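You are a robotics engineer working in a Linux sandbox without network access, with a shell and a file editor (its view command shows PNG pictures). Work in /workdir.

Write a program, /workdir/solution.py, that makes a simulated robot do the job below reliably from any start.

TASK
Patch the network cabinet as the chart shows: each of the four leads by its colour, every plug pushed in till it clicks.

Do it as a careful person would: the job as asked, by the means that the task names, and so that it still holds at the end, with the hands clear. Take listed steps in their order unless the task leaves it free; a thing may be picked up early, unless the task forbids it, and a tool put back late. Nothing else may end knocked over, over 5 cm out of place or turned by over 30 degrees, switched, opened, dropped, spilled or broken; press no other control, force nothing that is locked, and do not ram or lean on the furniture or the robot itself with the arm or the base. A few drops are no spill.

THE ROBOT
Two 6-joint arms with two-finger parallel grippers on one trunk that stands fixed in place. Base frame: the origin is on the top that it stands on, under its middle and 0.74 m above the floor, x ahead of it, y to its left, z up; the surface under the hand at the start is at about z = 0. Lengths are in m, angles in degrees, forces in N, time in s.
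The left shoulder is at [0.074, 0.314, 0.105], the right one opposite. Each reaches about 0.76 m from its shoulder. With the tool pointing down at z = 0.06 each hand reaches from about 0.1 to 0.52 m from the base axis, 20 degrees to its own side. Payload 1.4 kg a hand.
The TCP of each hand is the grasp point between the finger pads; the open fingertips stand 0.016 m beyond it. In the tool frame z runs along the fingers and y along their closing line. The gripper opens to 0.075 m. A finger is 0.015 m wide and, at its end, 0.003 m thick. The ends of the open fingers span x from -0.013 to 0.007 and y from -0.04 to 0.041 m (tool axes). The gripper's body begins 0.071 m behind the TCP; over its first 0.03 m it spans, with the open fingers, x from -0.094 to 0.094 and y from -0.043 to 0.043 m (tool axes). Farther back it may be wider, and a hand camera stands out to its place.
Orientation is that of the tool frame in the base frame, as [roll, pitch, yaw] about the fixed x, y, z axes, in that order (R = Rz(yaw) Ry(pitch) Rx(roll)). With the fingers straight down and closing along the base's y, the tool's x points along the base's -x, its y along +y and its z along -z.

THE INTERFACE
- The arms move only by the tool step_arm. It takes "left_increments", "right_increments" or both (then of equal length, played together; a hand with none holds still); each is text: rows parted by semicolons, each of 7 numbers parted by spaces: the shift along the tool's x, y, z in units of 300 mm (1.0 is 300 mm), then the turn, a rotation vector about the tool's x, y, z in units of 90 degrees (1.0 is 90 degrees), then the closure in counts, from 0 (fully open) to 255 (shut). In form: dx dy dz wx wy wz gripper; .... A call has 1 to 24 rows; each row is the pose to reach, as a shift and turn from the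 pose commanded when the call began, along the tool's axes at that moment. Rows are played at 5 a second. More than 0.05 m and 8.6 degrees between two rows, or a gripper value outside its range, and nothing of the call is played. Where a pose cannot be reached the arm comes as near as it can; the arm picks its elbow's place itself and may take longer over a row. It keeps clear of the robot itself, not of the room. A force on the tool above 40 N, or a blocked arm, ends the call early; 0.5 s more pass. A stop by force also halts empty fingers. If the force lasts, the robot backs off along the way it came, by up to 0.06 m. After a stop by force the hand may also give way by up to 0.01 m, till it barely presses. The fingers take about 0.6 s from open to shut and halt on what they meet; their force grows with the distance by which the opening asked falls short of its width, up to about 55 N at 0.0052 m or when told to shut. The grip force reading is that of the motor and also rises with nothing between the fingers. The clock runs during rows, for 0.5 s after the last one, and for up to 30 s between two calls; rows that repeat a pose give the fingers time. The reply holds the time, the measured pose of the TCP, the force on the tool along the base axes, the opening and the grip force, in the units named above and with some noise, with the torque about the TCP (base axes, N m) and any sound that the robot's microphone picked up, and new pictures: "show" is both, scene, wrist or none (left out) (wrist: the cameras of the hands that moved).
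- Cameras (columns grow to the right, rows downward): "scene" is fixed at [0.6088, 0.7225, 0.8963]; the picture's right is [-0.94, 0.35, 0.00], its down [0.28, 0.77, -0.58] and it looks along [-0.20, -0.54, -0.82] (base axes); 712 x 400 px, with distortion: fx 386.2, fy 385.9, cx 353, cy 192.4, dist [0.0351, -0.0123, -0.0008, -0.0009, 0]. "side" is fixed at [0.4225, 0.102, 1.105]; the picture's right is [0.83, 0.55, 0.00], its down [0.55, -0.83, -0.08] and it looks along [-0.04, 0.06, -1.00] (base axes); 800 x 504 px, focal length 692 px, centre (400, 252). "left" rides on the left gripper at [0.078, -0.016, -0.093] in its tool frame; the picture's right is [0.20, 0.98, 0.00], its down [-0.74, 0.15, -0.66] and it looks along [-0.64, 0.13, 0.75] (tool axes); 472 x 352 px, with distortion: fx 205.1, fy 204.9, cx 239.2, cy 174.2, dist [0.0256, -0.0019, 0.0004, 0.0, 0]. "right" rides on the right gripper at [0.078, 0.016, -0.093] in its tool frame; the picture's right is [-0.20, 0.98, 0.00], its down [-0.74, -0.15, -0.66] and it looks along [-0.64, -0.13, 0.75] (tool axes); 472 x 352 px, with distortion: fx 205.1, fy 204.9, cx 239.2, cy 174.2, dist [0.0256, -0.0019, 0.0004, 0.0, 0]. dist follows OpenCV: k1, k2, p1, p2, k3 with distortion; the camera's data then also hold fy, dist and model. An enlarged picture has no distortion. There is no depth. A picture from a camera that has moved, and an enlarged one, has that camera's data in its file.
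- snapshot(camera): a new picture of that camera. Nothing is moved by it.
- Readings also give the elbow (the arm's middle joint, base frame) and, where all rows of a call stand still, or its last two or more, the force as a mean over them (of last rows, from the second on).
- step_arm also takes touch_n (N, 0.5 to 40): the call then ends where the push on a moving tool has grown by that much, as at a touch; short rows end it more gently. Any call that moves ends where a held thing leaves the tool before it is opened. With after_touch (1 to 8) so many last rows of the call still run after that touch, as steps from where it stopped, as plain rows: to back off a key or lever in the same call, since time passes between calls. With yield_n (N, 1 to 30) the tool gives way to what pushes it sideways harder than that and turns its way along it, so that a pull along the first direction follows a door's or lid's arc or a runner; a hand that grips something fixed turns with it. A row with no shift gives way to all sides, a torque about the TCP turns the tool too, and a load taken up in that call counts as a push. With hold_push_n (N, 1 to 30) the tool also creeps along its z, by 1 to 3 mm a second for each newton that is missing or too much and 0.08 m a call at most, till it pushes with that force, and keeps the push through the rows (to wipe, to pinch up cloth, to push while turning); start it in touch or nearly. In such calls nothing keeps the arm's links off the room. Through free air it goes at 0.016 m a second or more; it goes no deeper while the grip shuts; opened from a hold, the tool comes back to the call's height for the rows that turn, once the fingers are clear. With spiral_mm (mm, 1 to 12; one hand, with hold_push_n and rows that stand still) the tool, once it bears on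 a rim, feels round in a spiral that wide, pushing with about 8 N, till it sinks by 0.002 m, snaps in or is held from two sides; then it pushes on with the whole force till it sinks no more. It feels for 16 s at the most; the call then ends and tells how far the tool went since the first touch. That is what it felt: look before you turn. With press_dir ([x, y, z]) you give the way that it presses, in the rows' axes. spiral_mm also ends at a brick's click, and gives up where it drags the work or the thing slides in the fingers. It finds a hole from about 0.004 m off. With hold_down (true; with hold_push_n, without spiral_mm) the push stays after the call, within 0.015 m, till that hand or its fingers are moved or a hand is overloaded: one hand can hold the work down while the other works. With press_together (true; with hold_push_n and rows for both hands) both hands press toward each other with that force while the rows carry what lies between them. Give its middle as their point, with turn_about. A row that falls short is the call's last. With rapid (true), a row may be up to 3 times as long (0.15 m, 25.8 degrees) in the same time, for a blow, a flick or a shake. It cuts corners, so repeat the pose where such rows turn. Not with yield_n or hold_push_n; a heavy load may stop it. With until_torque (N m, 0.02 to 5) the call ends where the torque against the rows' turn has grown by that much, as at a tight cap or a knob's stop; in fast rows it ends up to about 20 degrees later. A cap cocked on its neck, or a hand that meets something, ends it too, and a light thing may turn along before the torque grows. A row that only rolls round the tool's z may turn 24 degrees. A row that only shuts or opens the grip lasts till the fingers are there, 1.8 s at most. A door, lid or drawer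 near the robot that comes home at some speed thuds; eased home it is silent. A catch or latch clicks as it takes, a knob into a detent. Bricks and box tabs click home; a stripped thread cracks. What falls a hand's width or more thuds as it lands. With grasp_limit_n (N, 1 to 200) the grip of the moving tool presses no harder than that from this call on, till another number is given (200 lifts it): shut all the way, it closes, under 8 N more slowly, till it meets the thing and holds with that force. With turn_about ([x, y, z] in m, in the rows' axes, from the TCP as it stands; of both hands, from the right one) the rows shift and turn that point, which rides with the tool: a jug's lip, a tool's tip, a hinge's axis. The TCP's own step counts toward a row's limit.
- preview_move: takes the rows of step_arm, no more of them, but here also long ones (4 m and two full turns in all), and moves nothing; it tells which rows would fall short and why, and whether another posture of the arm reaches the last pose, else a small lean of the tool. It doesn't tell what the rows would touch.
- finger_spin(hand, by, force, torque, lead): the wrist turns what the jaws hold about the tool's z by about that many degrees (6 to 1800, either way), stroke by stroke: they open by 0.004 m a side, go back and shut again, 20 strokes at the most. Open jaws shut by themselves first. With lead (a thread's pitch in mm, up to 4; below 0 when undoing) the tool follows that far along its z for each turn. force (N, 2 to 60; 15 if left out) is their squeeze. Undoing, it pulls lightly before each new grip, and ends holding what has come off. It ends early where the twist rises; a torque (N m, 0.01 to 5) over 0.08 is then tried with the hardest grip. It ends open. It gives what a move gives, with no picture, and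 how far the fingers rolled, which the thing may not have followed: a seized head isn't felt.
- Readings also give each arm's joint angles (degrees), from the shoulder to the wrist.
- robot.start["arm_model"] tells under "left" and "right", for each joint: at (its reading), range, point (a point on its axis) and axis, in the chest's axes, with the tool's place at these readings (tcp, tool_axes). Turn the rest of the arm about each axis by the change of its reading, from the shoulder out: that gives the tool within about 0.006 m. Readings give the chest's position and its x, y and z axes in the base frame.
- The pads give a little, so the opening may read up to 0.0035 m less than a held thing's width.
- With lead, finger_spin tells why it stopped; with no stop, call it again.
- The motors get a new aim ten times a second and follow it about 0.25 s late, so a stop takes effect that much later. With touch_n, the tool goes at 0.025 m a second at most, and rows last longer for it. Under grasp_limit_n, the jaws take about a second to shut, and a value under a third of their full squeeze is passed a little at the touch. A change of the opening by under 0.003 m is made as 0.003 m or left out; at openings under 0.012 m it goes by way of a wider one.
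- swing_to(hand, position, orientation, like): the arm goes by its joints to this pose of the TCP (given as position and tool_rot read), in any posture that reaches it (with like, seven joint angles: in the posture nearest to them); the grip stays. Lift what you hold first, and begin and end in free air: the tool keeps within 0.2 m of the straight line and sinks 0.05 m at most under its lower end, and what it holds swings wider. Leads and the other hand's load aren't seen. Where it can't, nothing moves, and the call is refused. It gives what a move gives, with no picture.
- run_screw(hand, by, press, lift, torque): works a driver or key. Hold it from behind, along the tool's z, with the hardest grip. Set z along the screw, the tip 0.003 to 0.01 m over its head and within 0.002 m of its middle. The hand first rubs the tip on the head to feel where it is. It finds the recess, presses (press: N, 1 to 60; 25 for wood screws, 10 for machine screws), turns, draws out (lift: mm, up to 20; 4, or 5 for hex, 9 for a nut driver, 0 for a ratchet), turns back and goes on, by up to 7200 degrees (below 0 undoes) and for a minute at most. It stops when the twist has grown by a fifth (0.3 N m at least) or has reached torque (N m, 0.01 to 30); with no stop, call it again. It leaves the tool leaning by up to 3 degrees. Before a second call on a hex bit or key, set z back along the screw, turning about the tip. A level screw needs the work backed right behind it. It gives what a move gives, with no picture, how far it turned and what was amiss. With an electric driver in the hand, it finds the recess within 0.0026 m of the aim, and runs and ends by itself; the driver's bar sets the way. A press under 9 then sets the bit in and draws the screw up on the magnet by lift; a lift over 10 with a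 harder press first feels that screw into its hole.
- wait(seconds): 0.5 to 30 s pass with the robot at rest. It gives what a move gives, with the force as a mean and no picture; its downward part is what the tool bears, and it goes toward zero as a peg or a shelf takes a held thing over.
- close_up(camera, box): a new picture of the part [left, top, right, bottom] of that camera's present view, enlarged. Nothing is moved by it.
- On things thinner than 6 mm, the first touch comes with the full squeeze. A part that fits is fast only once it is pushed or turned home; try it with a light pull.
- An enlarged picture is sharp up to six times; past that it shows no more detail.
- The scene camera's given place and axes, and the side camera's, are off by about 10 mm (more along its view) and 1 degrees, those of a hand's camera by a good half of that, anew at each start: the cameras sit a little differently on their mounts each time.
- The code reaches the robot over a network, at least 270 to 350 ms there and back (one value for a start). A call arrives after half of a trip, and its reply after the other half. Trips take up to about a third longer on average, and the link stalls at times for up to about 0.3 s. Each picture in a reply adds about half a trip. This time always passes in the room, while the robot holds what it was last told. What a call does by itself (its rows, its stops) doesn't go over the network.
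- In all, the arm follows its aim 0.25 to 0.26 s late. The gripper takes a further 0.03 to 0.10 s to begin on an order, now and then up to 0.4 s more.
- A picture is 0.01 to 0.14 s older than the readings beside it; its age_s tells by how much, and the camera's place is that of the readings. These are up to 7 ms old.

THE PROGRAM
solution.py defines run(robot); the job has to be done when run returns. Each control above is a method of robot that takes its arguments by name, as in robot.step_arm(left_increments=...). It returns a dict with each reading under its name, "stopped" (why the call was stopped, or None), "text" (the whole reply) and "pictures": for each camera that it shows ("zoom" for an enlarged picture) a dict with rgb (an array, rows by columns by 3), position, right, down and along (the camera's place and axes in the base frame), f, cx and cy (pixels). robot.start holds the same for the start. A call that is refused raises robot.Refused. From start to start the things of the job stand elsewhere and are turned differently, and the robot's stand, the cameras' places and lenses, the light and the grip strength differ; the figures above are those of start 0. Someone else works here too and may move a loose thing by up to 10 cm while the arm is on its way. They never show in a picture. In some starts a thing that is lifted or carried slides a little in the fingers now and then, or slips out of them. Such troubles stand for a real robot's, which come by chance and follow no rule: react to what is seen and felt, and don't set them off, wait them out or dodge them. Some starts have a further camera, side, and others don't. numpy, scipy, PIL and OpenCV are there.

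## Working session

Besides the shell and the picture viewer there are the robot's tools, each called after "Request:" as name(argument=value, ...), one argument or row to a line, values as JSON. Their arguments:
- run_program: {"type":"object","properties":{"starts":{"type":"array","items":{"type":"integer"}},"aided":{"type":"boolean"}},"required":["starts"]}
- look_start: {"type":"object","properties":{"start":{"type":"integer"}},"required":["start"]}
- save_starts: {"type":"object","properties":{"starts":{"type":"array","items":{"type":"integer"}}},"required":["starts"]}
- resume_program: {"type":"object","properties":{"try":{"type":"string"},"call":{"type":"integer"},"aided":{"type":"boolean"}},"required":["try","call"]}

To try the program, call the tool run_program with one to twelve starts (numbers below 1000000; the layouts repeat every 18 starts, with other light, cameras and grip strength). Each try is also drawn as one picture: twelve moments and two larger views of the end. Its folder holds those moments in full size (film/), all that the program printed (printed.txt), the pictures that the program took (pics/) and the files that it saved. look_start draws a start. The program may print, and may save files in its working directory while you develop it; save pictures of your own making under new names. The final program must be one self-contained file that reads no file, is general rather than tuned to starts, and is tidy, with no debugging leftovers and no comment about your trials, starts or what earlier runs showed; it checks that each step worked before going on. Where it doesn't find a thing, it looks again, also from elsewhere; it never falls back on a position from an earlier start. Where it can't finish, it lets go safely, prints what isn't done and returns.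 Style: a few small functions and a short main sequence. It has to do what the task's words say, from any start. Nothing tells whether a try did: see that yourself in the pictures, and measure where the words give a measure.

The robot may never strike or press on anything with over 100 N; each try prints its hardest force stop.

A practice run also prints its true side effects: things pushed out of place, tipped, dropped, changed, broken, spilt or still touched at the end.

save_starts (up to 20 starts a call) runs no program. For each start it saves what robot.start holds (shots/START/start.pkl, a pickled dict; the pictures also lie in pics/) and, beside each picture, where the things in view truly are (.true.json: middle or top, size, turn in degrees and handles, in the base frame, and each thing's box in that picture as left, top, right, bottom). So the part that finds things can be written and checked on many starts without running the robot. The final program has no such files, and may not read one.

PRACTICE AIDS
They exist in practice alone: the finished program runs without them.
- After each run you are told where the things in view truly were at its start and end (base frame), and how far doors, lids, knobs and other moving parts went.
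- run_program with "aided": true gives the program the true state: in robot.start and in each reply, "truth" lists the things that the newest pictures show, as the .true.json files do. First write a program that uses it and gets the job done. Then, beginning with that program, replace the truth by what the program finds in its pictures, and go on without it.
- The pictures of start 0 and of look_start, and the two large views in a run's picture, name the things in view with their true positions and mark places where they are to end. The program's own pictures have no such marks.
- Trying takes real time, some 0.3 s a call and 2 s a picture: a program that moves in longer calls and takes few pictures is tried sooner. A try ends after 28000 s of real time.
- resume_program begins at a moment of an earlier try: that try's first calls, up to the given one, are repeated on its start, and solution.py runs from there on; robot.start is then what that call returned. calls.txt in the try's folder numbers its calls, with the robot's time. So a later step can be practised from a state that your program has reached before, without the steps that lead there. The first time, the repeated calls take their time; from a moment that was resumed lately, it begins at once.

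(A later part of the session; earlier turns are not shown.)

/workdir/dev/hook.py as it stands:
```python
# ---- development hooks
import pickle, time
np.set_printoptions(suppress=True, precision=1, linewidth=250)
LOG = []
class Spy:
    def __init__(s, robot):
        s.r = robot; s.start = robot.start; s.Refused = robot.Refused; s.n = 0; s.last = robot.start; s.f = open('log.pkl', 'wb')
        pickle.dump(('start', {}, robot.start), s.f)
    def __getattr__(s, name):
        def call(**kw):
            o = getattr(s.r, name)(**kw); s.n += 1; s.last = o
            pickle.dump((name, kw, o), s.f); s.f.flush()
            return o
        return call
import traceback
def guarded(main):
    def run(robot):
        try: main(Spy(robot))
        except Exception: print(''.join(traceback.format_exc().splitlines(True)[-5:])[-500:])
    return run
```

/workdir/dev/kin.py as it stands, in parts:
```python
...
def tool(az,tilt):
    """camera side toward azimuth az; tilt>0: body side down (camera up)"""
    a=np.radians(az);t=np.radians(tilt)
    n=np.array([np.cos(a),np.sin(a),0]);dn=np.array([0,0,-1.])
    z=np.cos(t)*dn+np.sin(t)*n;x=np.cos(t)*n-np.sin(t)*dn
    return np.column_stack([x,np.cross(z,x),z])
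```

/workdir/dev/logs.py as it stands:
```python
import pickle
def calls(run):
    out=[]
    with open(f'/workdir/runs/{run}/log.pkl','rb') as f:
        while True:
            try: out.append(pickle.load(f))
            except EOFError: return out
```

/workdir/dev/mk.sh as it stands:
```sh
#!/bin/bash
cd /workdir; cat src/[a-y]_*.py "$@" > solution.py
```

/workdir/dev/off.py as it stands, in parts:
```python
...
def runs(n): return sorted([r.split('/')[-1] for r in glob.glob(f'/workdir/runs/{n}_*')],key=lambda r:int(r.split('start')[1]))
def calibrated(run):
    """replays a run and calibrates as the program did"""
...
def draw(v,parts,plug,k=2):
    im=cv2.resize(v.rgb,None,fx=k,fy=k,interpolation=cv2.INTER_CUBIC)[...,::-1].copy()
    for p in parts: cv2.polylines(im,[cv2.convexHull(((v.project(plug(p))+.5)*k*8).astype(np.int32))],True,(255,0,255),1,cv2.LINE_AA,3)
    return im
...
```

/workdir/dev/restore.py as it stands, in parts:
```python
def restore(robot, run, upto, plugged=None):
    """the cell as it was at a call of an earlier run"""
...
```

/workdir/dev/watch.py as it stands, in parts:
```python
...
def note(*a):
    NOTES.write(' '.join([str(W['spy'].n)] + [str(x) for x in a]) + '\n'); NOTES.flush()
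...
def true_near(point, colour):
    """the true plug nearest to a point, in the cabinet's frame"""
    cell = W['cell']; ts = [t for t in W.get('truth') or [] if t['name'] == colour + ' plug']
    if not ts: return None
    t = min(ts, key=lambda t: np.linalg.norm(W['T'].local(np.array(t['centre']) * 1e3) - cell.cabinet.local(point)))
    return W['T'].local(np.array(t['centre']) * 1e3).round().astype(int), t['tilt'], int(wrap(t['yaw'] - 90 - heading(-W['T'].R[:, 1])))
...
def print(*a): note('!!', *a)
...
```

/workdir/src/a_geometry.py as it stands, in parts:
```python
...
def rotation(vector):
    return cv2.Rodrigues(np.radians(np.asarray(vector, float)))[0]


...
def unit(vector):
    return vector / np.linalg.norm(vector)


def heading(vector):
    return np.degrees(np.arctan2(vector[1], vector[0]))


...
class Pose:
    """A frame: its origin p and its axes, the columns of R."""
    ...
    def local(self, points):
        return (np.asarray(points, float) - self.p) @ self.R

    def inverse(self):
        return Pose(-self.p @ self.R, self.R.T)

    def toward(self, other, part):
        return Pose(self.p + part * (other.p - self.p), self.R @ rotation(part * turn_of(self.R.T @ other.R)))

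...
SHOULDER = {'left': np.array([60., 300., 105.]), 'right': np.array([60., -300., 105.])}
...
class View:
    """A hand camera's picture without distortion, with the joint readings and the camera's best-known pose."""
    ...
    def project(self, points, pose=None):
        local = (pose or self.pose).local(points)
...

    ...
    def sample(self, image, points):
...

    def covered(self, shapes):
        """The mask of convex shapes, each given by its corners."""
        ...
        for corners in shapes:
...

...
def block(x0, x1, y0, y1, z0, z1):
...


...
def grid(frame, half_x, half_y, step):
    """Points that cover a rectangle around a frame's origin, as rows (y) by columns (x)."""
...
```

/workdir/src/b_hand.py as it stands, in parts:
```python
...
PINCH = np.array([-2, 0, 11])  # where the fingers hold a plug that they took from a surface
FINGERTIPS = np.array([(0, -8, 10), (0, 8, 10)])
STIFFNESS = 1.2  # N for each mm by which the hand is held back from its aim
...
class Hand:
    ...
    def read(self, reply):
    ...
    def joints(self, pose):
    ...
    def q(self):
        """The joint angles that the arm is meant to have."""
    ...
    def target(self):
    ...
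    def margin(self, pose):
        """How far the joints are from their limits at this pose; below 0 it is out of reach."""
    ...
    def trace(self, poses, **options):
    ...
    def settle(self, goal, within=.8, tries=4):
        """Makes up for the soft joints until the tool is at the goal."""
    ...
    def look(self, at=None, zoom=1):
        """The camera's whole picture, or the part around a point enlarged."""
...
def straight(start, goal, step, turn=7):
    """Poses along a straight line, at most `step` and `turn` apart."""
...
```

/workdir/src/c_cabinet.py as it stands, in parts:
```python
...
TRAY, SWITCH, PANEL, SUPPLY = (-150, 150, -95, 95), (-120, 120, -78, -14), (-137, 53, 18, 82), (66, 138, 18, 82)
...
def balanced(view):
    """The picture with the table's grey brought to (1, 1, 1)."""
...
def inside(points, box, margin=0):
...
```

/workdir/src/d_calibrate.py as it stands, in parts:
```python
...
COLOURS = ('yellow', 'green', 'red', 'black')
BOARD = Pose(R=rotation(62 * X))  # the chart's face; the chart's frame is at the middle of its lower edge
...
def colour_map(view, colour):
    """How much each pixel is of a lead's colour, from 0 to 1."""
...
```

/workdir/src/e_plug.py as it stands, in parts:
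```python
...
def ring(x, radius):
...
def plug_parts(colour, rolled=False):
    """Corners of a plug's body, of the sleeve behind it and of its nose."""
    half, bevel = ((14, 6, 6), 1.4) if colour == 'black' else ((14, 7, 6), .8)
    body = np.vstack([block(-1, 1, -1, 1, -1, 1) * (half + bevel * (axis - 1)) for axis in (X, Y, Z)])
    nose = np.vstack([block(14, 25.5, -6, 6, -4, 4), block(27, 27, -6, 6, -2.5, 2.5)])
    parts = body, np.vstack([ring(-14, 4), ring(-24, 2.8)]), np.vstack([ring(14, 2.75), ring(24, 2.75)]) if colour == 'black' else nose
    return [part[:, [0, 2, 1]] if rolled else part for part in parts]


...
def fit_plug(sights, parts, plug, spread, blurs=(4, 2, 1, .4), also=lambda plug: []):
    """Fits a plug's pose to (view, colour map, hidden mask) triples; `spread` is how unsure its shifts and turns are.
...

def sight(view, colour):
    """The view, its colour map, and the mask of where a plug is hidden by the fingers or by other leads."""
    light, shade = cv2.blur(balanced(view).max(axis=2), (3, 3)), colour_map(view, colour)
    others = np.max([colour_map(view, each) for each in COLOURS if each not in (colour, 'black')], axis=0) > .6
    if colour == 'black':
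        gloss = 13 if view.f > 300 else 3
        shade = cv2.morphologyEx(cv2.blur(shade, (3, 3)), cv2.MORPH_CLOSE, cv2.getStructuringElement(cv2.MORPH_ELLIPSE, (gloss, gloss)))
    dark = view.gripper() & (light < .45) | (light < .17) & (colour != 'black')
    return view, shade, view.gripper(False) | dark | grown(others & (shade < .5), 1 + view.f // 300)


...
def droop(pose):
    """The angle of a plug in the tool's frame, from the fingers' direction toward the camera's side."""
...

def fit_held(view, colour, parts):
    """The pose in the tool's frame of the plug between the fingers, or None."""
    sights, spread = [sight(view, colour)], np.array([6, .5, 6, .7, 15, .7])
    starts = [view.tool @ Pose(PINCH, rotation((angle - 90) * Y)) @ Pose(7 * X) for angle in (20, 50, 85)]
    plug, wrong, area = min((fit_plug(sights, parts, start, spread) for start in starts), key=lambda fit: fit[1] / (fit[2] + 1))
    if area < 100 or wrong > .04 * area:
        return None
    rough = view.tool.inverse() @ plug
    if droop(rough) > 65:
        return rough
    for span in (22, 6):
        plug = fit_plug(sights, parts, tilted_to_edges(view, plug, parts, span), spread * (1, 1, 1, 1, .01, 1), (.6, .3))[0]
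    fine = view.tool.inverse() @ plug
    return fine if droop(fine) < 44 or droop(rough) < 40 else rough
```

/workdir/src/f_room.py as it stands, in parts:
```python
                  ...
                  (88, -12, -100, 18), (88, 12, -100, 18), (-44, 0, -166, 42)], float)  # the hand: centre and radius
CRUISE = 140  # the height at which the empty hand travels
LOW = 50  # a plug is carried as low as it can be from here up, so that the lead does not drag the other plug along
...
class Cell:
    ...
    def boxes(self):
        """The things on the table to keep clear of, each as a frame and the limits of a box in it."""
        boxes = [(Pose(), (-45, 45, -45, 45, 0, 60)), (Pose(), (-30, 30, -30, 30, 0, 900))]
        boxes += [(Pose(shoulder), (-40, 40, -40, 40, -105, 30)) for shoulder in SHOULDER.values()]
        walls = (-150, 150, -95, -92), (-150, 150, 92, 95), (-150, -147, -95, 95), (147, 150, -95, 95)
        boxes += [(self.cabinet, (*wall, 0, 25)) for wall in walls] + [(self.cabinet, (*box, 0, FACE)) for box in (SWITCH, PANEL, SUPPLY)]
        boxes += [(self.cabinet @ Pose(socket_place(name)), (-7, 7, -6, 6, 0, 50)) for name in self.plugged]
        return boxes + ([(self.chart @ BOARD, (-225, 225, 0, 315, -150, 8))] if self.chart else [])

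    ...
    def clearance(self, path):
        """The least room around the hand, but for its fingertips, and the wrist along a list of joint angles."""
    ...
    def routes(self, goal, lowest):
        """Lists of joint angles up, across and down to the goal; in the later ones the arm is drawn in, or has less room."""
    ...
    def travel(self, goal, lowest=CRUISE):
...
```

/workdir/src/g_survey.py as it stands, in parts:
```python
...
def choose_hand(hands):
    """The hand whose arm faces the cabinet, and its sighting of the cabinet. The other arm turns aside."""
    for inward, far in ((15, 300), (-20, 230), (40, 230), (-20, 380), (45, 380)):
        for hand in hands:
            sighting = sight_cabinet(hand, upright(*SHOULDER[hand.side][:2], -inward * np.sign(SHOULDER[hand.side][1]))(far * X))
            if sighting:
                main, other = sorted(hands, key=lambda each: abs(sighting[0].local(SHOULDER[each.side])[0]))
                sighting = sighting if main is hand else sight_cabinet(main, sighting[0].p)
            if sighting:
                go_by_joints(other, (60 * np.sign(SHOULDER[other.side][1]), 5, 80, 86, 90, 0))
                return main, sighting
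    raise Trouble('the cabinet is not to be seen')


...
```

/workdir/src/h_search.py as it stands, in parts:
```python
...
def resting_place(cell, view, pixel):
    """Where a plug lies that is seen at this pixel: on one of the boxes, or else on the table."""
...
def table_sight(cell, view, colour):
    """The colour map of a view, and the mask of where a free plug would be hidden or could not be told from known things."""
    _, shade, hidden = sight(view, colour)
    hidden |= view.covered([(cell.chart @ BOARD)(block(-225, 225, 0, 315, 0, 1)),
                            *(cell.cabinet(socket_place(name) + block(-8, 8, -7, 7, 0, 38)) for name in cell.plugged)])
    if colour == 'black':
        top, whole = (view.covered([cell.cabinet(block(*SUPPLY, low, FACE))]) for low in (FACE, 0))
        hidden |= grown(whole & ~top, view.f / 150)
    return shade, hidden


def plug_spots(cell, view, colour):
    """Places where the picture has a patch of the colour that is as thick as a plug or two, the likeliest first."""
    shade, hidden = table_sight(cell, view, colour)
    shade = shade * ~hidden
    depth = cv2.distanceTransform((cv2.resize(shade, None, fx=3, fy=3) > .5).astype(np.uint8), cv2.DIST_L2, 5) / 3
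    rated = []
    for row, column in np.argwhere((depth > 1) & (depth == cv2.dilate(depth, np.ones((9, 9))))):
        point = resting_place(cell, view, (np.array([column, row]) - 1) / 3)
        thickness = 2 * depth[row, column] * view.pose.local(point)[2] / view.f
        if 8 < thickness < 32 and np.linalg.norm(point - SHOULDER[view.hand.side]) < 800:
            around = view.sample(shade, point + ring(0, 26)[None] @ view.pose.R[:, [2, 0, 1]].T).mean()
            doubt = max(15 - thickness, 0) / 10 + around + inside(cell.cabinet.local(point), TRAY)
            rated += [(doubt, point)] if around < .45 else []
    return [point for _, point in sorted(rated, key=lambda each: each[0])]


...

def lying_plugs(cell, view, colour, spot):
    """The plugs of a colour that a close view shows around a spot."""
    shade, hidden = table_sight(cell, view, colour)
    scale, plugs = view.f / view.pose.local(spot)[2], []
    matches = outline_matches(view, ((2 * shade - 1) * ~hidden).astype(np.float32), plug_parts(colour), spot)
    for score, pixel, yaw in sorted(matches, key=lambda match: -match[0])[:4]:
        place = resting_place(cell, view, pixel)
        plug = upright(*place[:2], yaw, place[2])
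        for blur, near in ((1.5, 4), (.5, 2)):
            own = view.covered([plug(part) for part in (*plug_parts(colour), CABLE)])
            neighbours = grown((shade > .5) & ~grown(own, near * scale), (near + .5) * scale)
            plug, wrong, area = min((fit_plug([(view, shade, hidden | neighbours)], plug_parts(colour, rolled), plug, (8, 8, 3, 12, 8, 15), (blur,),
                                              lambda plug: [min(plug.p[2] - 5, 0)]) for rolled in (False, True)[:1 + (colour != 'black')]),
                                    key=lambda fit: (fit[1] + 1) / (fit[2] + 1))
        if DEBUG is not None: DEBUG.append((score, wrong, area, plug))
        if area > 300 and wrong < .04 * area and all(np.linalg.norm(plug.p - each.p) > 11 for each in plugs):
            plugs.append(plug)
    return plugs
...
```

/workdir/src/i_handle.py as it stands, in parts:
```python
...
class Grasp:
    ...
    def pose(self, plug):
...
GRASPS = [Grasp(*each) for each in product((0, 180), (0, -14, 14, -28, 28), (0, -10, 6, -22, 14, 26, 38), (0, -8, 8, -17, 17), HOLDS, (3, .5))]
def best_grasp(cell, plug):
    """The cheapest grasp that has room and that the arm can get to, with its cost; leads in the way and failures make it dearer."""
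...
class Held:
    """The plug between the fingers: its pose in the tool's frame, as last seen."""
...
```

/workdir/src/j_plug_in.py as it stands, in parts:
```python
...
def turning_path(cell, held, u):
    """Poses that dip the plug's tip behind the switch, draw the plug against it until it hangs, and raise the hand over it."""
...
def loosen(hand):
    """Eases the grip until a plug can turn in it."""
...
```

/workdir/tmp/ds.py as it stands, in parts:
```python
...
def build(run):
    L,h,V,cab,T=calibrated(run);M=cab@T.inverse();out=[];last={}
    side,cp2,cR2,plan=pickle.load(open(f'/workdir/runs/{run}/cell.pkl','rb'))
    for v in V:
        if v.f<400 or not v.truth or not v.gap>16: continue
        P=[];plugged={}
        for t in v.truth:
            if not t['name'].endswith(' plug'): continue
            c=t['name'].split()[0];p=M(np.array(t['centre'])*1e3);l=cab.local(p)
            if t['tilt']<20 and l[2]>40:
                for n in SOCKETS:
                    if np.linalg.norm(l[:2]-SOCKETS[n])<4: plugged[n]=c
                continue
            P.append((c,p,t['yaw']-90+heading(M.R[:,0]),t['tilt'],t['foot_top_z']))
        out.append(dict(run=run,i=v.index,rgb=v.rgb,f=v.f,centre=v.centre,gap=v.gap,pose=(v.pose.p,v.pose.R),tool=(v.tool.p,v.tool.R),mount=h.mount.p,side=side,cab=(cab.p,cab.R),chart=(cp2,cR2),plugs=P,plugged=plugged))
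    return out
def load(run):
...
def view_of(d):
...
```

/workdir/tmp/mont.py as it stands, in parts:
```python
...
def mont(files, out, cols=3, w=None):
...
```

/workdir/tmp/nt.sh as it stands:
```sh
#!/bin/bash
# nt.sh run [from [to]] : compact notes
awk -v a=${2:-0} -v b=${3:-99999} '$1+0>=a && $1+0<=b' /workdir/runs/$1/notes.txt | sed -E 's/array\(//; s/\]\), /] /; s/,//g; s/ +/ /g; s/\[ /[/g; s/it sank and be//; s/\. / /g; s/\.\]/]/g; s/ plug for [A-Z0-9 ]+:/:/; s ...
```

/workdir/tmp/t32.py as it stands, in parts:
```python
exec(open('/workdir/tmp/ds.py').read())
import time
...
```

View /workdir/tmp/m.png

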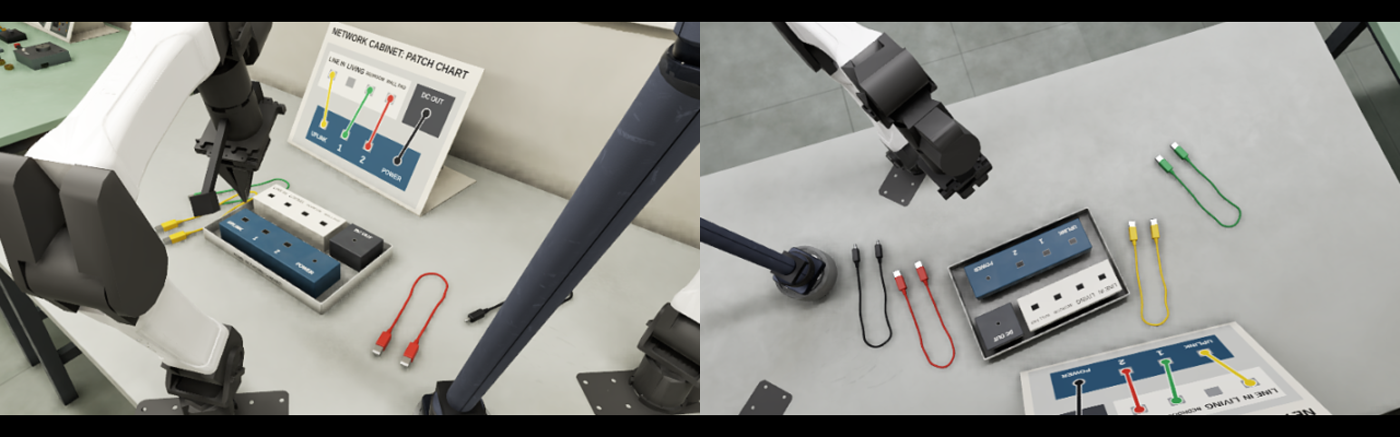

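```bash
cd /workdir && sed -i 's/), 5, 80, 86, 90, 0))/), -25, 88, 86, 90, 0))/' src/g_survey.py && grep -c "\-25, 88, 86" src/g_survey.py && cat > dev/x8.py <<'E'
def state(t):
    c = W['cell']; h = c.hand; h.look(h.pose((0, 0, 18)), 2.5); p = h.pose(PINCH); q = true_near(p, 'black')
    note(t, 'pinch', c.cabinet.local(p).round(), 'true', q[:2], 'F', (h.force @ c.cabinet.R).round(), h.gap)
def _run(robot):
    cell, plan = restore(robot, '029_start0', 82); h = cell.hand; cell.last_seen['black'] = cell.cabinet((326, 49, 4)); cell.view = h.look()
    held = Held(cell, 'black'); path = turning_path(cell, held, 90)
    cell.travel(path[0], LOW); h.settle(path[0], 1.5); state('over')
    loosen(h); state('loose')
    path = [pose + (h.target.p - h.pose.p) for pose in path]
    for goal in (path[0].toward(path[1], .6), path[1], path[1].toward(path[2], .3), path[1].toward(path[2], .6), *path[2:]):
        h.trace(straight(h.target, goal, 4, 4)); state('step')
E
dev/mk.sh dev/hook.py dev/watch.py dev/restore.py dev/x8.py
```

```text
2
```

Request:
resume_program(
  try="029_start0",
  call=82,
  aided=true,
)

```text
start 0: the program ran to its end; ended at 131 s after 25 calls; force stops 0; side effects: net black lead a is still touched; picture: runs/030_start0/film.png
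truly, at the start (base frame, m): yellow lead middle [0.531, 0.318, 0.003]; yellow plug middle [0.501, 0.425, 0.006], turned -153.0 degrees; yellow plug middle [0.462, 0.405, 0.006], turned -153.0 degrees; green lead middle [0.632, 0.413, 0.003]; green plug middle [0.574, 0.507, 0.006], turned -137.0 degrees; green plug middle [0.542, 0.476, 0.006], turned -137.0 degrees; red lead middle [0.192, 0.008, 0.003]; red plug middle [0.133, 0.101, 0.006], turned -136.0 degrees; red plug middle [0.101, 0.07, 0.006], turned -136.0 degrees; black lead middle [0.257, -0.179, 0.003]; black plug middle [0.167, -0.119, 0.006], turned -112.0 degrees; black plug middle [0.15, -0.16, 0.006], turned -112.0 degrees; patch chart middle [0.591, -0.086, 0.133], turned -137.0 degrees; network cabinet middle [0.381, 0.13, 0.021], turned -139.0 degrees
truly, at the end (base frame, m): yellow lead middle [0.531, 0.318, 0.003]; yellow plug middle [0.501, 0.425, 0.006], turned -153.0 degrees; yellow plug middle [0.462, 0.405, 0.006], turned -153.0 degrees; green lead middle [0.632, 0.413, 0.003]; green plug middle [0.574, 0.507, 0.006], turned -137.0 degrees; green plug middle [0.542, 0.476, 0.006], turned -137.0 degrees; red lead middle [0.192, 0.008, 0.003]; red plug middle [0.133, 0.101, 0.006], turned -136.0 degrees; red plug middle [0.101, 0.07, 0.006], turned -136.0 degrees; black lead middle [0.357, -0.033, 0.033]; black plug middle [0.308, 0.074, 0.093], turned -139.0 degrees; black plug middle [0.237, -0.099, 0.008], turned -71.0 degrees; network cabinet middle [0.381, 0.13, 0.021], turned -139.0 degrees; patch chart middle [0.591, -0.086, 0.133], turned -137.0 degrees
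```

```bash
cd /workdir && tmp/nt.sh 030_start0; python3 tmp/pv.py 030_start0 5 290 $(grep -E "over|loose|step" runs/030_start0/notes.txt | cut -d' ' -f1)
```

```text
0 survey left 
2 held [1 0.8 13.7] 81 | -0+90 err [0 2 -4]
7 over pinch [91 21 79] true [91 13 78] 57 F [-0 3 1] 11.2
9 loose pinch [91 21 79] true [92 13 78] 56 F [0 4 0] 11.9
11 step pinch [91 14 65] true [92 6 64] 57 F [-0 4 0] 11.9
13 step pinch [91 12 56] true [92 4 56] 59 F [1 -2 0] 11.9
15 step pinch [91 5 56] true [92 -4 55] 60 F [0 1 0] 11.9
17 step pinch [91 -10 54] true [92 -19 54] 64 F [0 -2 -2] 11.9
19 step pinch [90 -24 54] true [91 -33 55] 66 F [-1 1 -0] 11.9
21 step pinch [90 -24 54] true [89 -33 57] 81 F [-0 -3 -2] 11.9
23 step pinch [91 2 55] true [90 -8 58] 81 F [-0 -4 -1] 11.9
25 step pinch [92 3 91] true [92 -6 93] 81 F [-0 -0 -2] 11.9
```

View /workdir/tmp/m.png

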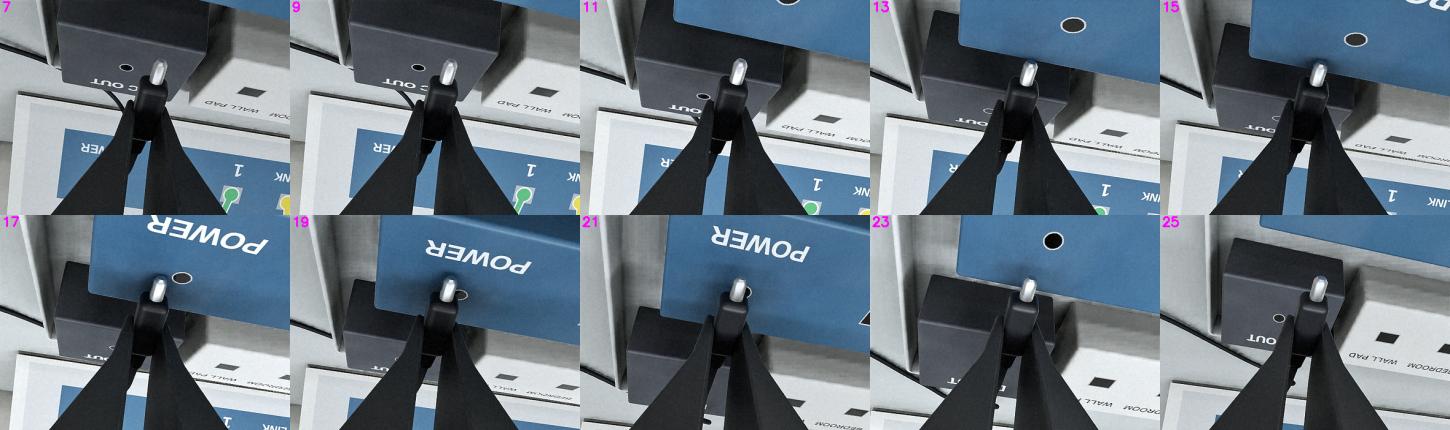

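```bash
cd /workdir && cat > tmp/dh.py <<'E'
"""data set of in-hand views with the true pose in the tool's frame"""
exec(open('/workdir/tmp/ds.py').read())
def build_held(run):
    L,h,V,cab,T=calibrated(run);M=cab@T.inverse();out=[]
    side,cp2,cR2,plan=pickle.load(open(f'/workdir/runs/{run}/cell.pkl','rb'))
    for v in V:
        if not 640<v.f<670 or not v.truth or not 9<v.gap<15.5: continue
        ts=[(np.linalg.norm(M(np.array(t['centre'])*1e3)-v.tool(PINCH)),t) for t in v.truth if t['name'].endswith(' plug')]
        if not ts or min(t[0] for t in ts)>20: continue
        t=min(ts,key=lambda t:t[0])[1];lean=np.degrees(np.arcsin(-unit(v.tool.R[:,0]*(1,1,0))@v.tool.R[:,2]))
        out.append(dict(run=run,i=v.index,rgb=v.rgb,f=v.f,centre=v.centre,gap=v.gap,pose=(v.pose.p,v.pose.R),tool=(v.tool.p,v.tool.R),mount=h.mount.p,side=side,cab=(cab.p,cab.R),chart=(cp2,cR2),plugged={},
            colour=t['name'].split()[0],p=v.tool.local(M(np.array(t['centre'])*1e3)),lean=lean,tilt=t['tilt']))
    return out
def held_cases(rs):
    for run in rs:
        f=f'/workdir/tmp/dh_{run}.pkl'
        if not os.path.exists(f): pickle.dump(build_held(run),open(f,'wb'))
        yield from pickle.load(open(f,'rb'))
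def evaluate(D,show=False):
    R=[];ims=[]
    for d in D:
        v,cell=view_of(d);c=d['colour'];rolled=c!='black' and d['gap']<12.3;parts=plug_parts(c,rolled);f=fit_held(v,c,parts)
        if not f: R.append([c=='black',rolled,np.nan,np.nan,np.nan,np.nan,np.nan]);ims.append((d,v,parts,None,'none'));continue
        a=min((d['lean']+d['tilt'],d['lean']-d['tilt']),key=lambda a:abs(a-droop(f)));ray=unit(d['p']-d['mount']);e=f(1.5*(c!='black')*X)-d['p']
        n=np.array([np.cos(np.radians(a)),0,-np.sin(np.radians(a))])
        R.append([c=='black',rolled,a,droop(f)-a,e@ray,e@unit(np.cross(ray,Y)),(d['p']-(-2,0,10))@n]);ims.append((d,v,parts,f,'%d/%d %.0f'%(droop(f),a,e@ray)))
    R=np.array(R,float)
    for name,m in (('flat',(R[:,0]==0)&(R[:,1]==0)),('rolled',R[:,1]==1),('black',R[:,0]==1)):
        for lo,hi in ((-20,42),(42,70),(70,140)):
            k=m&(R[:,2]>lo)&(R[:,2]<=hi)
            if k.any(): print(name,lo,hi,k.sum(),'angle,ray,across,axis mean',R[k,3:].mean(0),'sd',R[k,3:].std(0),'max',abs(R[k,3]).max().round())
    print('none',np.isnan(R[:,2]).sum(),'of',len(R))
    return R,ims
def show(ims,cols=6):
    out=[]
    for d,v,parts,f,t in ims:
        im=draw(v,parts,v.tool@f,1) if f else v.rgb[...,::-1].copy()
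        if d['colour']=='black': im=(255*(im/255)**.6).astype(np.uint8)
        im=cv2.getRectSubPix(im,(240,300),tuple(map(float,v.project(v.tool((4,0,17))))));cv2.putText(im,t,(2,16),0,.6,(255,0,255),2);cv2.putText(im,'%s %d'%(d['run'][1:].replace('_start',':'),d['i']),(2,292),0,.55,(255,128,0),2);out.append(im)
    mont(out,'/workdir/tmp/m.png',cols,220)
E
cp runs/025_start5/{cal,cell}.pkl runs/027_start5/ 2>/dev/null; cat > tmp/t34.py <<'E'
exec(open('/workdir/tmp/dh.py').read())
D=list(held_cases(['025_start1','025_start2','025_start5','025_start13','029_start0']))
D=[d for d in D if d['colour']=='black']+[d for d in D if d['colour']!='black'][::2]
R,ims=evaluate(D);show([i for i in ims if i[0]['colour']=='black'][:6])
E
time python3 tmp/t34.py
```

```text
flat -20 42 20 angle,ray,across,axis mean [ 1.9  4.5 -0.1 -3.8] sd [2.2 2.  0.7 1.8] max 9.0
flat 42 70 9 angle,ray,across,axis mean [ 3.3  2.6 -0.3  3.3] sd [3.9 1.1 0.8 3.6] max 12.0
flat 70 140 15 angle,ray,across,axis mean [ 0.2  1.1 -0.4  2.1] sd [1.  1.2 1.1 1.3] max 2.0
rolled -20 42 10 angle,ray,across,axis mean [ 6.5  6.2 -1.2 -3.8] sd [11.   2.6  1.4  2.3] max 31.0
rolled 42 70 3 angle,ray,across,axis mean [ 0.8  5.8 -1.1  0.9] sd [5.2 0.6 0.4 1.3] max 7.0
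rolled 70 140 8 angle,ray,across,axis mean [-2.1  3.9  0.7  4.7] sd [1.9 1.4 2.4 2. ] max 6.0
black 70 140 6 angle,ray,across,axis mean [-7.6  7.1  0.5  1.1] sd [0.4 2.7 1.  1.9] max 8.0
none 2 of 73
real	1m0.161s
user	1m52.062s
sys	0m1.386s
```

View /workdir/tmp/m.png

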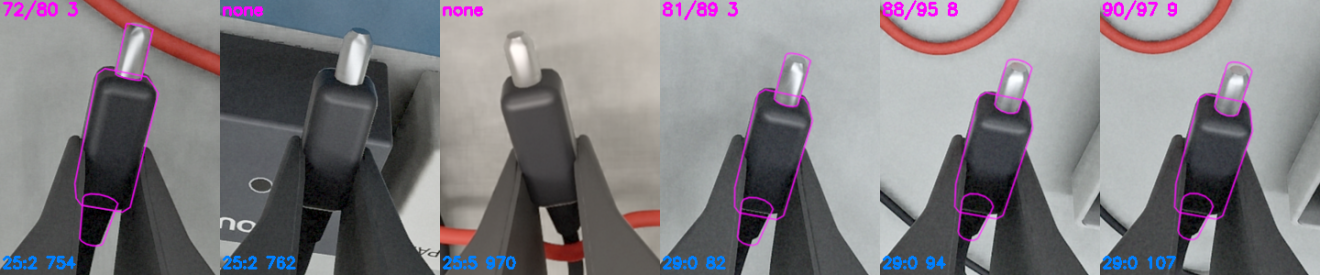

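```bash
cd /workdir && python3 - <<'E'
p='src/e_plug.py';s=open(p).read()
s=s.replace("""    parts = body, np.vstack([ring(-14, 4), ring(-24, 2.8)]), np.vstack([ring(14, 2.75), ring(24, 2.75)]) if colour == 'black' else nose
""","""    pin = np.vstack([ring(14, 2.6), ring(22.5, 2.6), ring(24, 1.5)])
    parts = body, np.vstack([ring(-14, 4), ring(-24, 2.8)]), pin if colour == 'black' else nose
""")
s=s.replace("""        gloss = 13 if view.f > 300 else 3
        shade = cv2.morphologyEx(cv2.blur(shade, (3, 3)), cv2.MORPH_CLOSE, cv2.getStructuringElement(cv2.MORPH_ELLIPSE, (gloss, gloss)))
""","""        gloss = cv2.getStructuringElement(cv2.MORPH_ELLIPSE, (13, 13) if view.f > 300 else (3, 3))
        shade = cv2.morphologyEx(np.clip((DARK - light) / .16, 0, 1), cv2.MORPH_CLOSE, gloss)
""")
s=s.replace("""    starts = [view.tool @ Pose(PINCH""","""
    def off_pads(plug):
        return [PADW * plug.local(view.tool(PADS))[2]]

    starts = [view.tool @ Pose(PINCH""")
s=s.replace("fit_plug(sights, parts, start, spread) for","fit_plug(sights, parts, start, spread, also=off_pads) for")
s=s.replace("(.6, .3))[0]","(.6, .3), off_pads)[0]")
s=s.replace("def fit_held(","PADS = np.array([-5, 0, 8]); PADW = 1; DARK = .5\n\n\ndef fit_held(")
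open(p,'w').write(s)
E
cat > tmp/t34.py <<'E'
exec(open('/workdir/tmp/dh.py').read())
D=list(held_cases(['025_start1','025_start2','025_start5','025_start13','029_start0']))
D=[d for d in D if d['colour']=='black']+[d for d in D if d['colour']!='black'][::2]
for a in sys.argv[1:]:
    exec(a);print(a);R,ims=evaluate(D)
show([i for i in ims if i[0]['colour']=='black'][:6])
E
export OMP_NUM_THREADS=1 OPENBLAS_NUM_THREADS=1; python3 tmp/t34.py "PADW=.5" > tmp/o1 & python3 tmp/t34.py "PADW=1.5" >tmp/o2; wait; sed 's/angle,ray,across,axis//' tmp/o1 tmp/o2
```

```text
PADW=.5
flat -20 42 20  mean [-1.4 -0.9  0.2 -3.8] sd [2.  1.6 0.7 1.8] max 8.0
flat 42 70 9  mean [ 6.   3.4 -0.5  3.3] sd [5.5 2.9 1.  3.6] max 15.0
flat 70 140 15  mean [ 0.3  0.6 -0.4  2.1] sd [1.1 1.1 1.1 1.3] max 3.0
rolled -20 42 9  mean [-4.7 -1.  -0.3 -4. ] sd [16.9  2.8  1.1  2.4] max 46.0
rolled 42 70 3  mean [ 0.1  2.2 -0.9  0.9] sd [9.7 1.7 0.6 1.3] max 13.0
rolled 70 140 8  mean [-2.2  4.1  0.6  4.7] sd [1.7 1.8 2.4 2. ] max 6.0
black 70 140 7  mean [-8.6  3.3  0.7  1.3] sd [1.1 2.9 0.8 1.9] max 11.0
none 2 of 73
PADW=1.5
flat -20 42 20  mean [-1.6 -2.3  0.3 -3.8] sd [1.8 1.9 0.7 1.8] max 7.0
flat 42 70 9  mean [ 6.4  3.5 -0.6  3.3] sd [6.  3.8 1.  3.6] max 16.0
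flat 70 140 15  mean [ 0.4  0.2 -0.4  2.1] sd [1.2 1.3 1.1 1.3] max 3.0
rolled -20 42 9  mean [-0.6  0.3 -0.7 -4. ] sd [15.6  7.8  2.4  2.4] max 33.0
rolled 42 70 3  mean [-0.1  1.5 -0.8  0.9] sd [9.2 1.9 0.5 1.3] max 13.0
rolled 70 140 7  mean [-2.3  4.3  0.7  4.8] sd [1.6 2.5 2.6 2.1] max 6.0
black 70 140 7  mean [-8.5  1.7  0.8  1.3] sd [1.4 2.6 0.8 1.9] max 11.0
none 3 of 73
```

```bash
cd /workdir && sed -i 's/PADW = 1;/PADW = .3;/' src/e_plug.py && cat > tmp/at.py <<'E'
"""the program's state at a call of a run, offline; previews say yes"""
exec(open('/workdir/dev/off.py').read());exec(open('/workdir/dev/restore.py').read())
def _survey(*a): pass
class Fake:
    Refused=KeyError
    def preview_move(s,**k): return {'text':''}
def at(run,call,plugged=None):
    cell,plan=restore(Fake(),run,call,plugged);L=calls(run);h=cell.hand;h.adrift=False
    views=[(i,View(h,list(o['pictures'].values())[0])) for i,(n,k,o) in enumerate(L[:call+1]) if k.get('camera')==h.side and i>call-14]
    return cell,views
E
cat > tmp/t35.py <<'E'
exec(open('/workdir/tmp/at.py').read())
cell,V=at('029_start0',146);print([(i,int(v.f)) for i,v in V]);w=[v for i,v in V if v.f<250][-1];cell.view=w
S=plug_spots(cell,w,'black');print(cell.cabinet.local(S).round()[:5])
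for i,v in V[-2:]:
    if v.f>300:
        sp=resting_place(cell,v,v.centre)
        for p in lying_plugs(cell,v,'black',sp):
            g=GRASPS[0];pose=g.pose(p);print(i,p.p,heading(p.R[:,0]),best_grasp(cell,p)[1],cell.hand.margin(pose),cell.clearance([cell.hand.joints(pose)]),len(list(cell.routes(pose+25*Z,LOW))),cell.hand.target.p,cell.hand.load)
E
python3 tmp/t35.py
```

```text
[(143, 205), (144, 1236), (145, 1241)]
[[280. -36.   6.]
 [275. -41.   6.]
 [761. 143.   6.]
 [762. 145.   6.]
 [761. 149.   6.]]
```

```bash
cd /workdir && cat >> tmp/t35.py <<'E'
for i,v in V[-2:]:
    DEBUG=[];P=lying_plugs(cell,v,'black',resting_place(cell,v,v.centre));print(i,[(round(s,2),round(w/a,3),round(a)) for s,w,a,_ in DEBUG],resting_place(cell,v,v.centre),resting_place(cell,v,v.size/2))
    for p in lying_plugs(cell,v,'black',resting_place(cell,v,v.size/2)):
            g=GRASPS[0];pose=g.pose(p);print(i,p.p,heading(p.R[:,0]),best_grasp(cell,p)[1],cell.hand.margin(pose),cell.clearance([cell.hand.joints(pose)]),len(list(cell.routes(pose+25*Z,LOW))),cell.hand.target.p)
E
python3 tmp/t35.py | tail -5; python3 tmp/pv.py 029_start0 3 400 143 144 145
```

```text
144 [-125.9 -441.9    6.8] -94.78805381342629 inf -50.64387265778694 -26.34954334760851 5 [121.3 123.7 251. ]
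144 [-106.6 -461.2    6.4] -94.557678468189 inf -52.24496244860134 -28.891259020713022 8 [121.3 123.7 251. ]
144 [-134.7 -431.8    7.4] -95.60749595482676 inf -50.61944920224539 -24.719273782464825 5 [121.3 123.7 251. ]
145 [] [ 392.  -439.6    6. ] [-27.3 -75.1   6. ]
145 [-33.1 -64.4  10. ] -145.0011526275265 inf -17.508551552040245 -35.09357323860833 0 [121.3 123.7 251. ]
```

View /workdir/tmp/m.png

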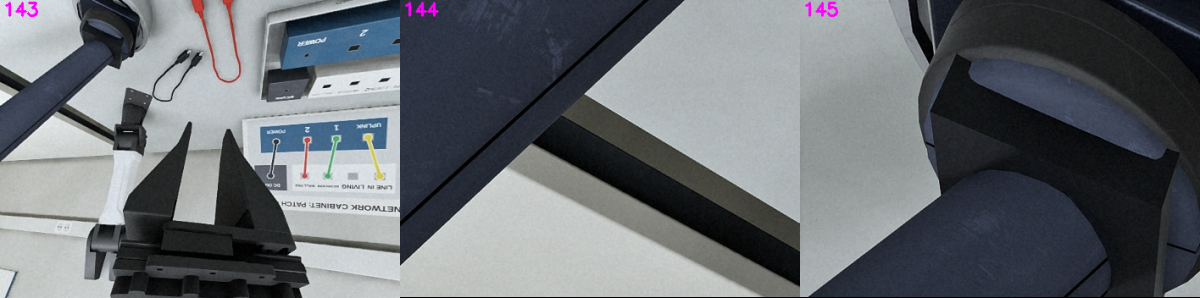

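```bash
cd /workdir && python3 - <<'E'
p='src/e_plug.py';s=open(p).read()
s=s.replace("""    light, shade = cv2.blur(balanced(view).max(axis=2), (3, 3)), colour_map(view, colour)
""","""    rgb, shade = cv2.blur(balanced(view), (3, 3)), colour_map(view, colour)
    light = rgb.max(axis=2)
""")
s=s.replace("np.clip((DARK - light) / .16, 0, 1)","np.clip((.5 - light - np.maximum(rgb[..., 2] - rgb[..., 0] - .04, 0)) / .16, 0, 1)")
s=s.replace("PADS = np.array([-5, 0, 8]); PADW = .3; DARK = .5\n\n\n","").replace("PADW *",".3 *")
open(p,'w').write(s)
p='src/b_hand.py';s=open(p).read()
s=s.replace("FINGERTIPS = ","PADS = np.array([-5, 0, 8])  # the point that it turns about\nFINGERTIPS = ",1)
open(p,'w').write(s)

p='src/h_search.py';s=open(p).read()
s=s.replace("""    hidden |= view.covered([(cell.chart @ BOARD)(block(-225, 225, 0, 315, 0, 1)),
""","""    hidden |= view.covered([(cell.chart @ BOARD)(block(-225, 225, 0, 315, 0, 1)), *(block(*limits) for limits in STAND),
""")
s=s.replace("""        if 8 < thickness < 32 and np.linalg.norm(point - SHOULDER[view.hand.side]) < 800:
""","""        if 8 < thickness < 32 and np.linalg.norm(point - SHOULDER[view.hand.side]) < 700:
""")
s=s.replace("""            doubt = max(15 - thickness, 0) / 10 + around + inside(cell.cabinet.local(point), TRAY)
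""","""            local = cell.cabinet.local(point)
            doubt = max(14 - thickness, 0) / 10 + around + inside(local, TRAY) + max(np.linalg.norm(local) - 350, 0) / 200
""")
s=s.replace("""        if DEBUG is not None: DEBUG.append((score, wrong, area, plug))
        if area > 300 and wrong < .04 * area and all(np.linalg.norm(plug.p - each.p) > 11 for each in plugs):
""","""        nose, around = (view.sample(shade * ~hidden, plug(points)[None]).mean() for points in (np.linspace(18 * X, 23 * X), SURROUND))
        if DEBUG is not None: DEBUG.append((score, wrong, area, plug, nose, around))
        if area > 300 and wrong < .04 * area and nose < .6 and around < .3 and all(np.linalg.norm(plug.p - each.p) > 11 for each in plugs):
""")
s=s.replace("def lying_plugs(","SURROUND = np.vstack([ring(0, radius)[:, [1, 2, 0]] @ rotation(radius * Z) for radius in range(26, 45, 3)])\n\n\ndef lying_plugs(")
open(p,'w').write(s)
p='src/f_room.py';s=open(p).read()
s=s.replace("""        boxes = [(Pose(), (-45, 45, -45, 45, 0, 60)), (Pose(), (-30, 30, -30, 30, 0, 900))]
        boxes += [(Pose(shoulder), (-40, 40, -40, 40, -105, 30)) for shoulder in SHOULDER.values()]
""","""        boxes = [(Pose(), limits) for limits in STAND]
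""")
s=s.replace("CRUISE = 140","STAND = ((-45, 45, -45, 45, 0, 60), (-30, 30, -30, 30, 0, 900), (20, 100, 260, 340, 0, 135), (20, 100, -340, -260, 0, 135))\nCRUISE = 140",1)
open(p,'w').write(s)
E
cat > tmp/t36.py <<'E'
exec(open('/workdir/tmp/ds.py').read())
RS=sum((runs(r) for r in sys.argv[1:]),[]);bad=[];good=[];seen=[];n=0
for r in RS:
  for d in load(r):
    v,cell=view_of(d);sp=resting_place(cell,v,v.size/2)
    if np.linalg.norm(sp)>900 or any(np.abs(np.r_[sp,v.pose.p/5]-k).max()<10 for k in seen): continue
    seen.append(np.r_[sp,v.pose.p/5])
    for c in COLOURS:
        if (colour_map(v,c)>.5).mean()<.01: continue
        DEBUG=[];F=lying_plugs(cell,v,c,sp);n+=1
        for s_,w,a_,g,no,ar in DEBUG:
            t=min([np.linalg.norm(v.project(g.p)-v.project(q[1]))*v.pose.local(g.p)[2]/v.f for q in d['plugs'] if q[0]==c]+[99]);ok=any(g is x for x in F)
            if t<18: good.append((s_,w/(a_+1),a_,no,ar))
            if ok!=(t<18): bad.append((d,c,g,'%s %.2f %.2f %d'%('FP' if ok else 'FN',s_,w/(a_+1),a_),'%.1f %.2f'%(no,ar)))
np.set_printoptions(precision=2);print(n,len(good),len(bad));print(np.percentile(good,(1,5,50,95,99),axis=0).T)
ims=[]
for d,c,f,t,t2 in bad[::(len(bad)+23)//24]:
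    v,cell=view_of(d);im=draw(v,plug_parts(c),f,1);r=int(46*v.f/v.pose.local(f.p)[2]);im=cv2.getRectSubPix(im,(2*r,2*r),tuple(map(float,np.clip(v.project(f.p),0,v.size-1))));im=cv2.resize(im,(190,190),interpolation=cv2.INTER_AREA)
    cv2.putText(im,t,(2,14),0,.5,(255,0,255),1);cv2.putText(im,'%s %d %s'%(d['run'][1:].replace('_start',':'),d['i'],t2),(2,185),0,.5,(255,128,0),1);ims.append(im)
mont(ims,'/workdir/tmp/m.png',8,190)
E
mkdir -p tmp/old && mv runs/029_start3 runs/029_start8 tmp/old/; python3 tmp/t36.py 025 029
```

```text
346 125 22
[[   0.5     0.57    0.8     0.9     0.9 ]
 [   0.      0.      0.      0.04    0.08]
 [ 554.28  648.33  782.59  944.14 1069.16]
 [   0.      0.      0.      0.      0.19]
 [   0.01    0.02    0.07    0.15    0.37]]
```

View /workdir/tmp/m.png

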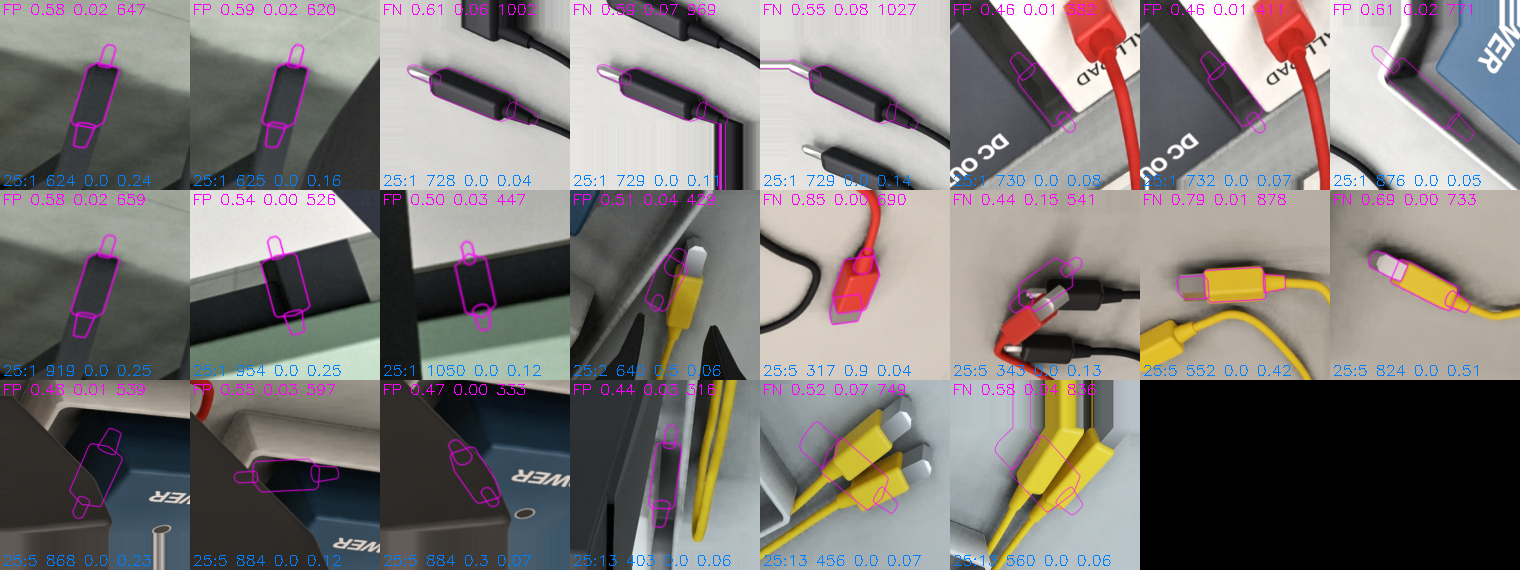

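```bash
cd /workdir && python3 - <<'E'
p='src/e_plug.py';s=open(p).read()
s=s.replace("def sight(view, colour):","def sight(view, colour, darkest=.5):").replace("np.clip((.5 - light -","np.clip((darkest - light -")
open(p,'w').write(s)
p='src/h_search.py';s=open(p).read()
s=s.replace("_, shade, hidden = sight(view, colour)","_, shade, hidden = sight(view, colour, .41)")
s=s.replace("""        nose, around = (view.sample(shade * ~hidden, plug(points)[None]).mean() for points in (np.linspace(18 * X, 23 * X), SURROUND))
        if DEBUG is not None: DEBUG.append((score, wrong, area, plug, nose, around))
        if area > 300 and wrong < .04 * area and nose < .6 and around < .3 and all(np.linalg.norm(plug.p - each.p) > 11 for each in plugs):
""","""        if DEBUG is not None: DEBUG.append((score, wrong, area, plug, *shine(view, plug)))
        if (area > 300 and wrong < .045 * area and (colour != 'black' or score + shine(view, plug)[0] > 0)
                and all(np.linalg.norm(plug.p - each.p) > 11 for each in plugs)):
""")
a=s.index("SURROUND =");b=s.index("def lying_plugs(")
s=s[:a]+'''def shine(view, plug):
    """How much a bright streak stands out along a plug's nose."""
    light = view.sample(balanced(view).max(axis=2), grid(plug @ Pose((19, 0, 1)), 3, 6, .5))
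    return np.median(light[:, 6:-6].max(axis=0) - np.maximum(light[:, :8].min(axis=0), light[:, -8:].min(axis=0))) if 0 else np.median(
        light[6:-6].max(axis=0) - np.maximum(light[:10].min(axis=0), light[-10:].min(axis=0))), np.median(view.sample(balanced(view).max(axis=2), grid(plug, 10, 4, 1)))


'''+s[b:]
open(p,'w').write(s)
p='tmp/t36.py';s=open(p).read()
s=s.replace("            if t<18: good","            if c=='black' and (ok or t<18): B.append((t<18,s_,no,ar,w/(a_+1)))\n            if t<18: good").replace("bad=[];","bad=[];B=[];")
s=s.replace("ims=[]\n","B=np.array(B);print(B[B[:,0]==1,1:].T,'\\n',B[B[:,0]==0,1:].T);ims=[]\n",1)
open(p,'w').write(s)
E
python3 tmp/t36.py 025 029 | tail -9
```

```text
 [  0.12   0.14   1.1    1.32   1.39]]
[[0.55 0.54 0.53 0.63 0.77 0.58 0.67 0.67 0.67 0.57 0.58 0.83 0.68 0.77 0.73 0.83 0.76 0.85 0.7  0.85]
 [0.08 0.74 1.19 0.   0.88 0.9  0.74 0.71 0.05 0.76 0.6  0.76 0.81 0.67 0.7  0.89 0.81 0.64 0.67 1.  ]
 [0.12 0.17 0.23 0.26 0.18 0.17 0.14 0.12 0.1  0.17 0.12 0.18 0.14 0.19 0.13 0.25 0.24 0.17 0.13 0.19]
 [0.08 0.02 0.01 0.01 0.01 0.02 0.01 0.01 0.01 0.04 0.01 0.02 0.02 0.01 0.02 0.01 0.01 0.02 0.02 0.01]] 
 [[0.53 0.52 0.51 0.47 0.44 0.52 0.47 0.47 0.52 0.44 0.46 0.46 0.64 0.54 0.53 0.45 0.53 0.53 0.52 0.5 ]
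 [0.02 0.02 0.02 0.56 0.05 0.01 0.01 0.02 0.02 0.37 0.02 0.02 0.04 0.02 0.02 0.35 0.1  0.01 0.04 0.03]
 [0.14 0.13 0.21 0.14 0.15 0.12 0.14 0.15 0.13 0.23 0.14 0.14 0.21 0.13 0.25 0.25 0.13 0.14 0.11 0.11]
 [0.   0.   0.   0.02 0.02 0.   0.   0.   0.   0.02 0.   0.   0.01 0.   0.01 0.03 0.04 0.03 0.01 0.  ]]
```

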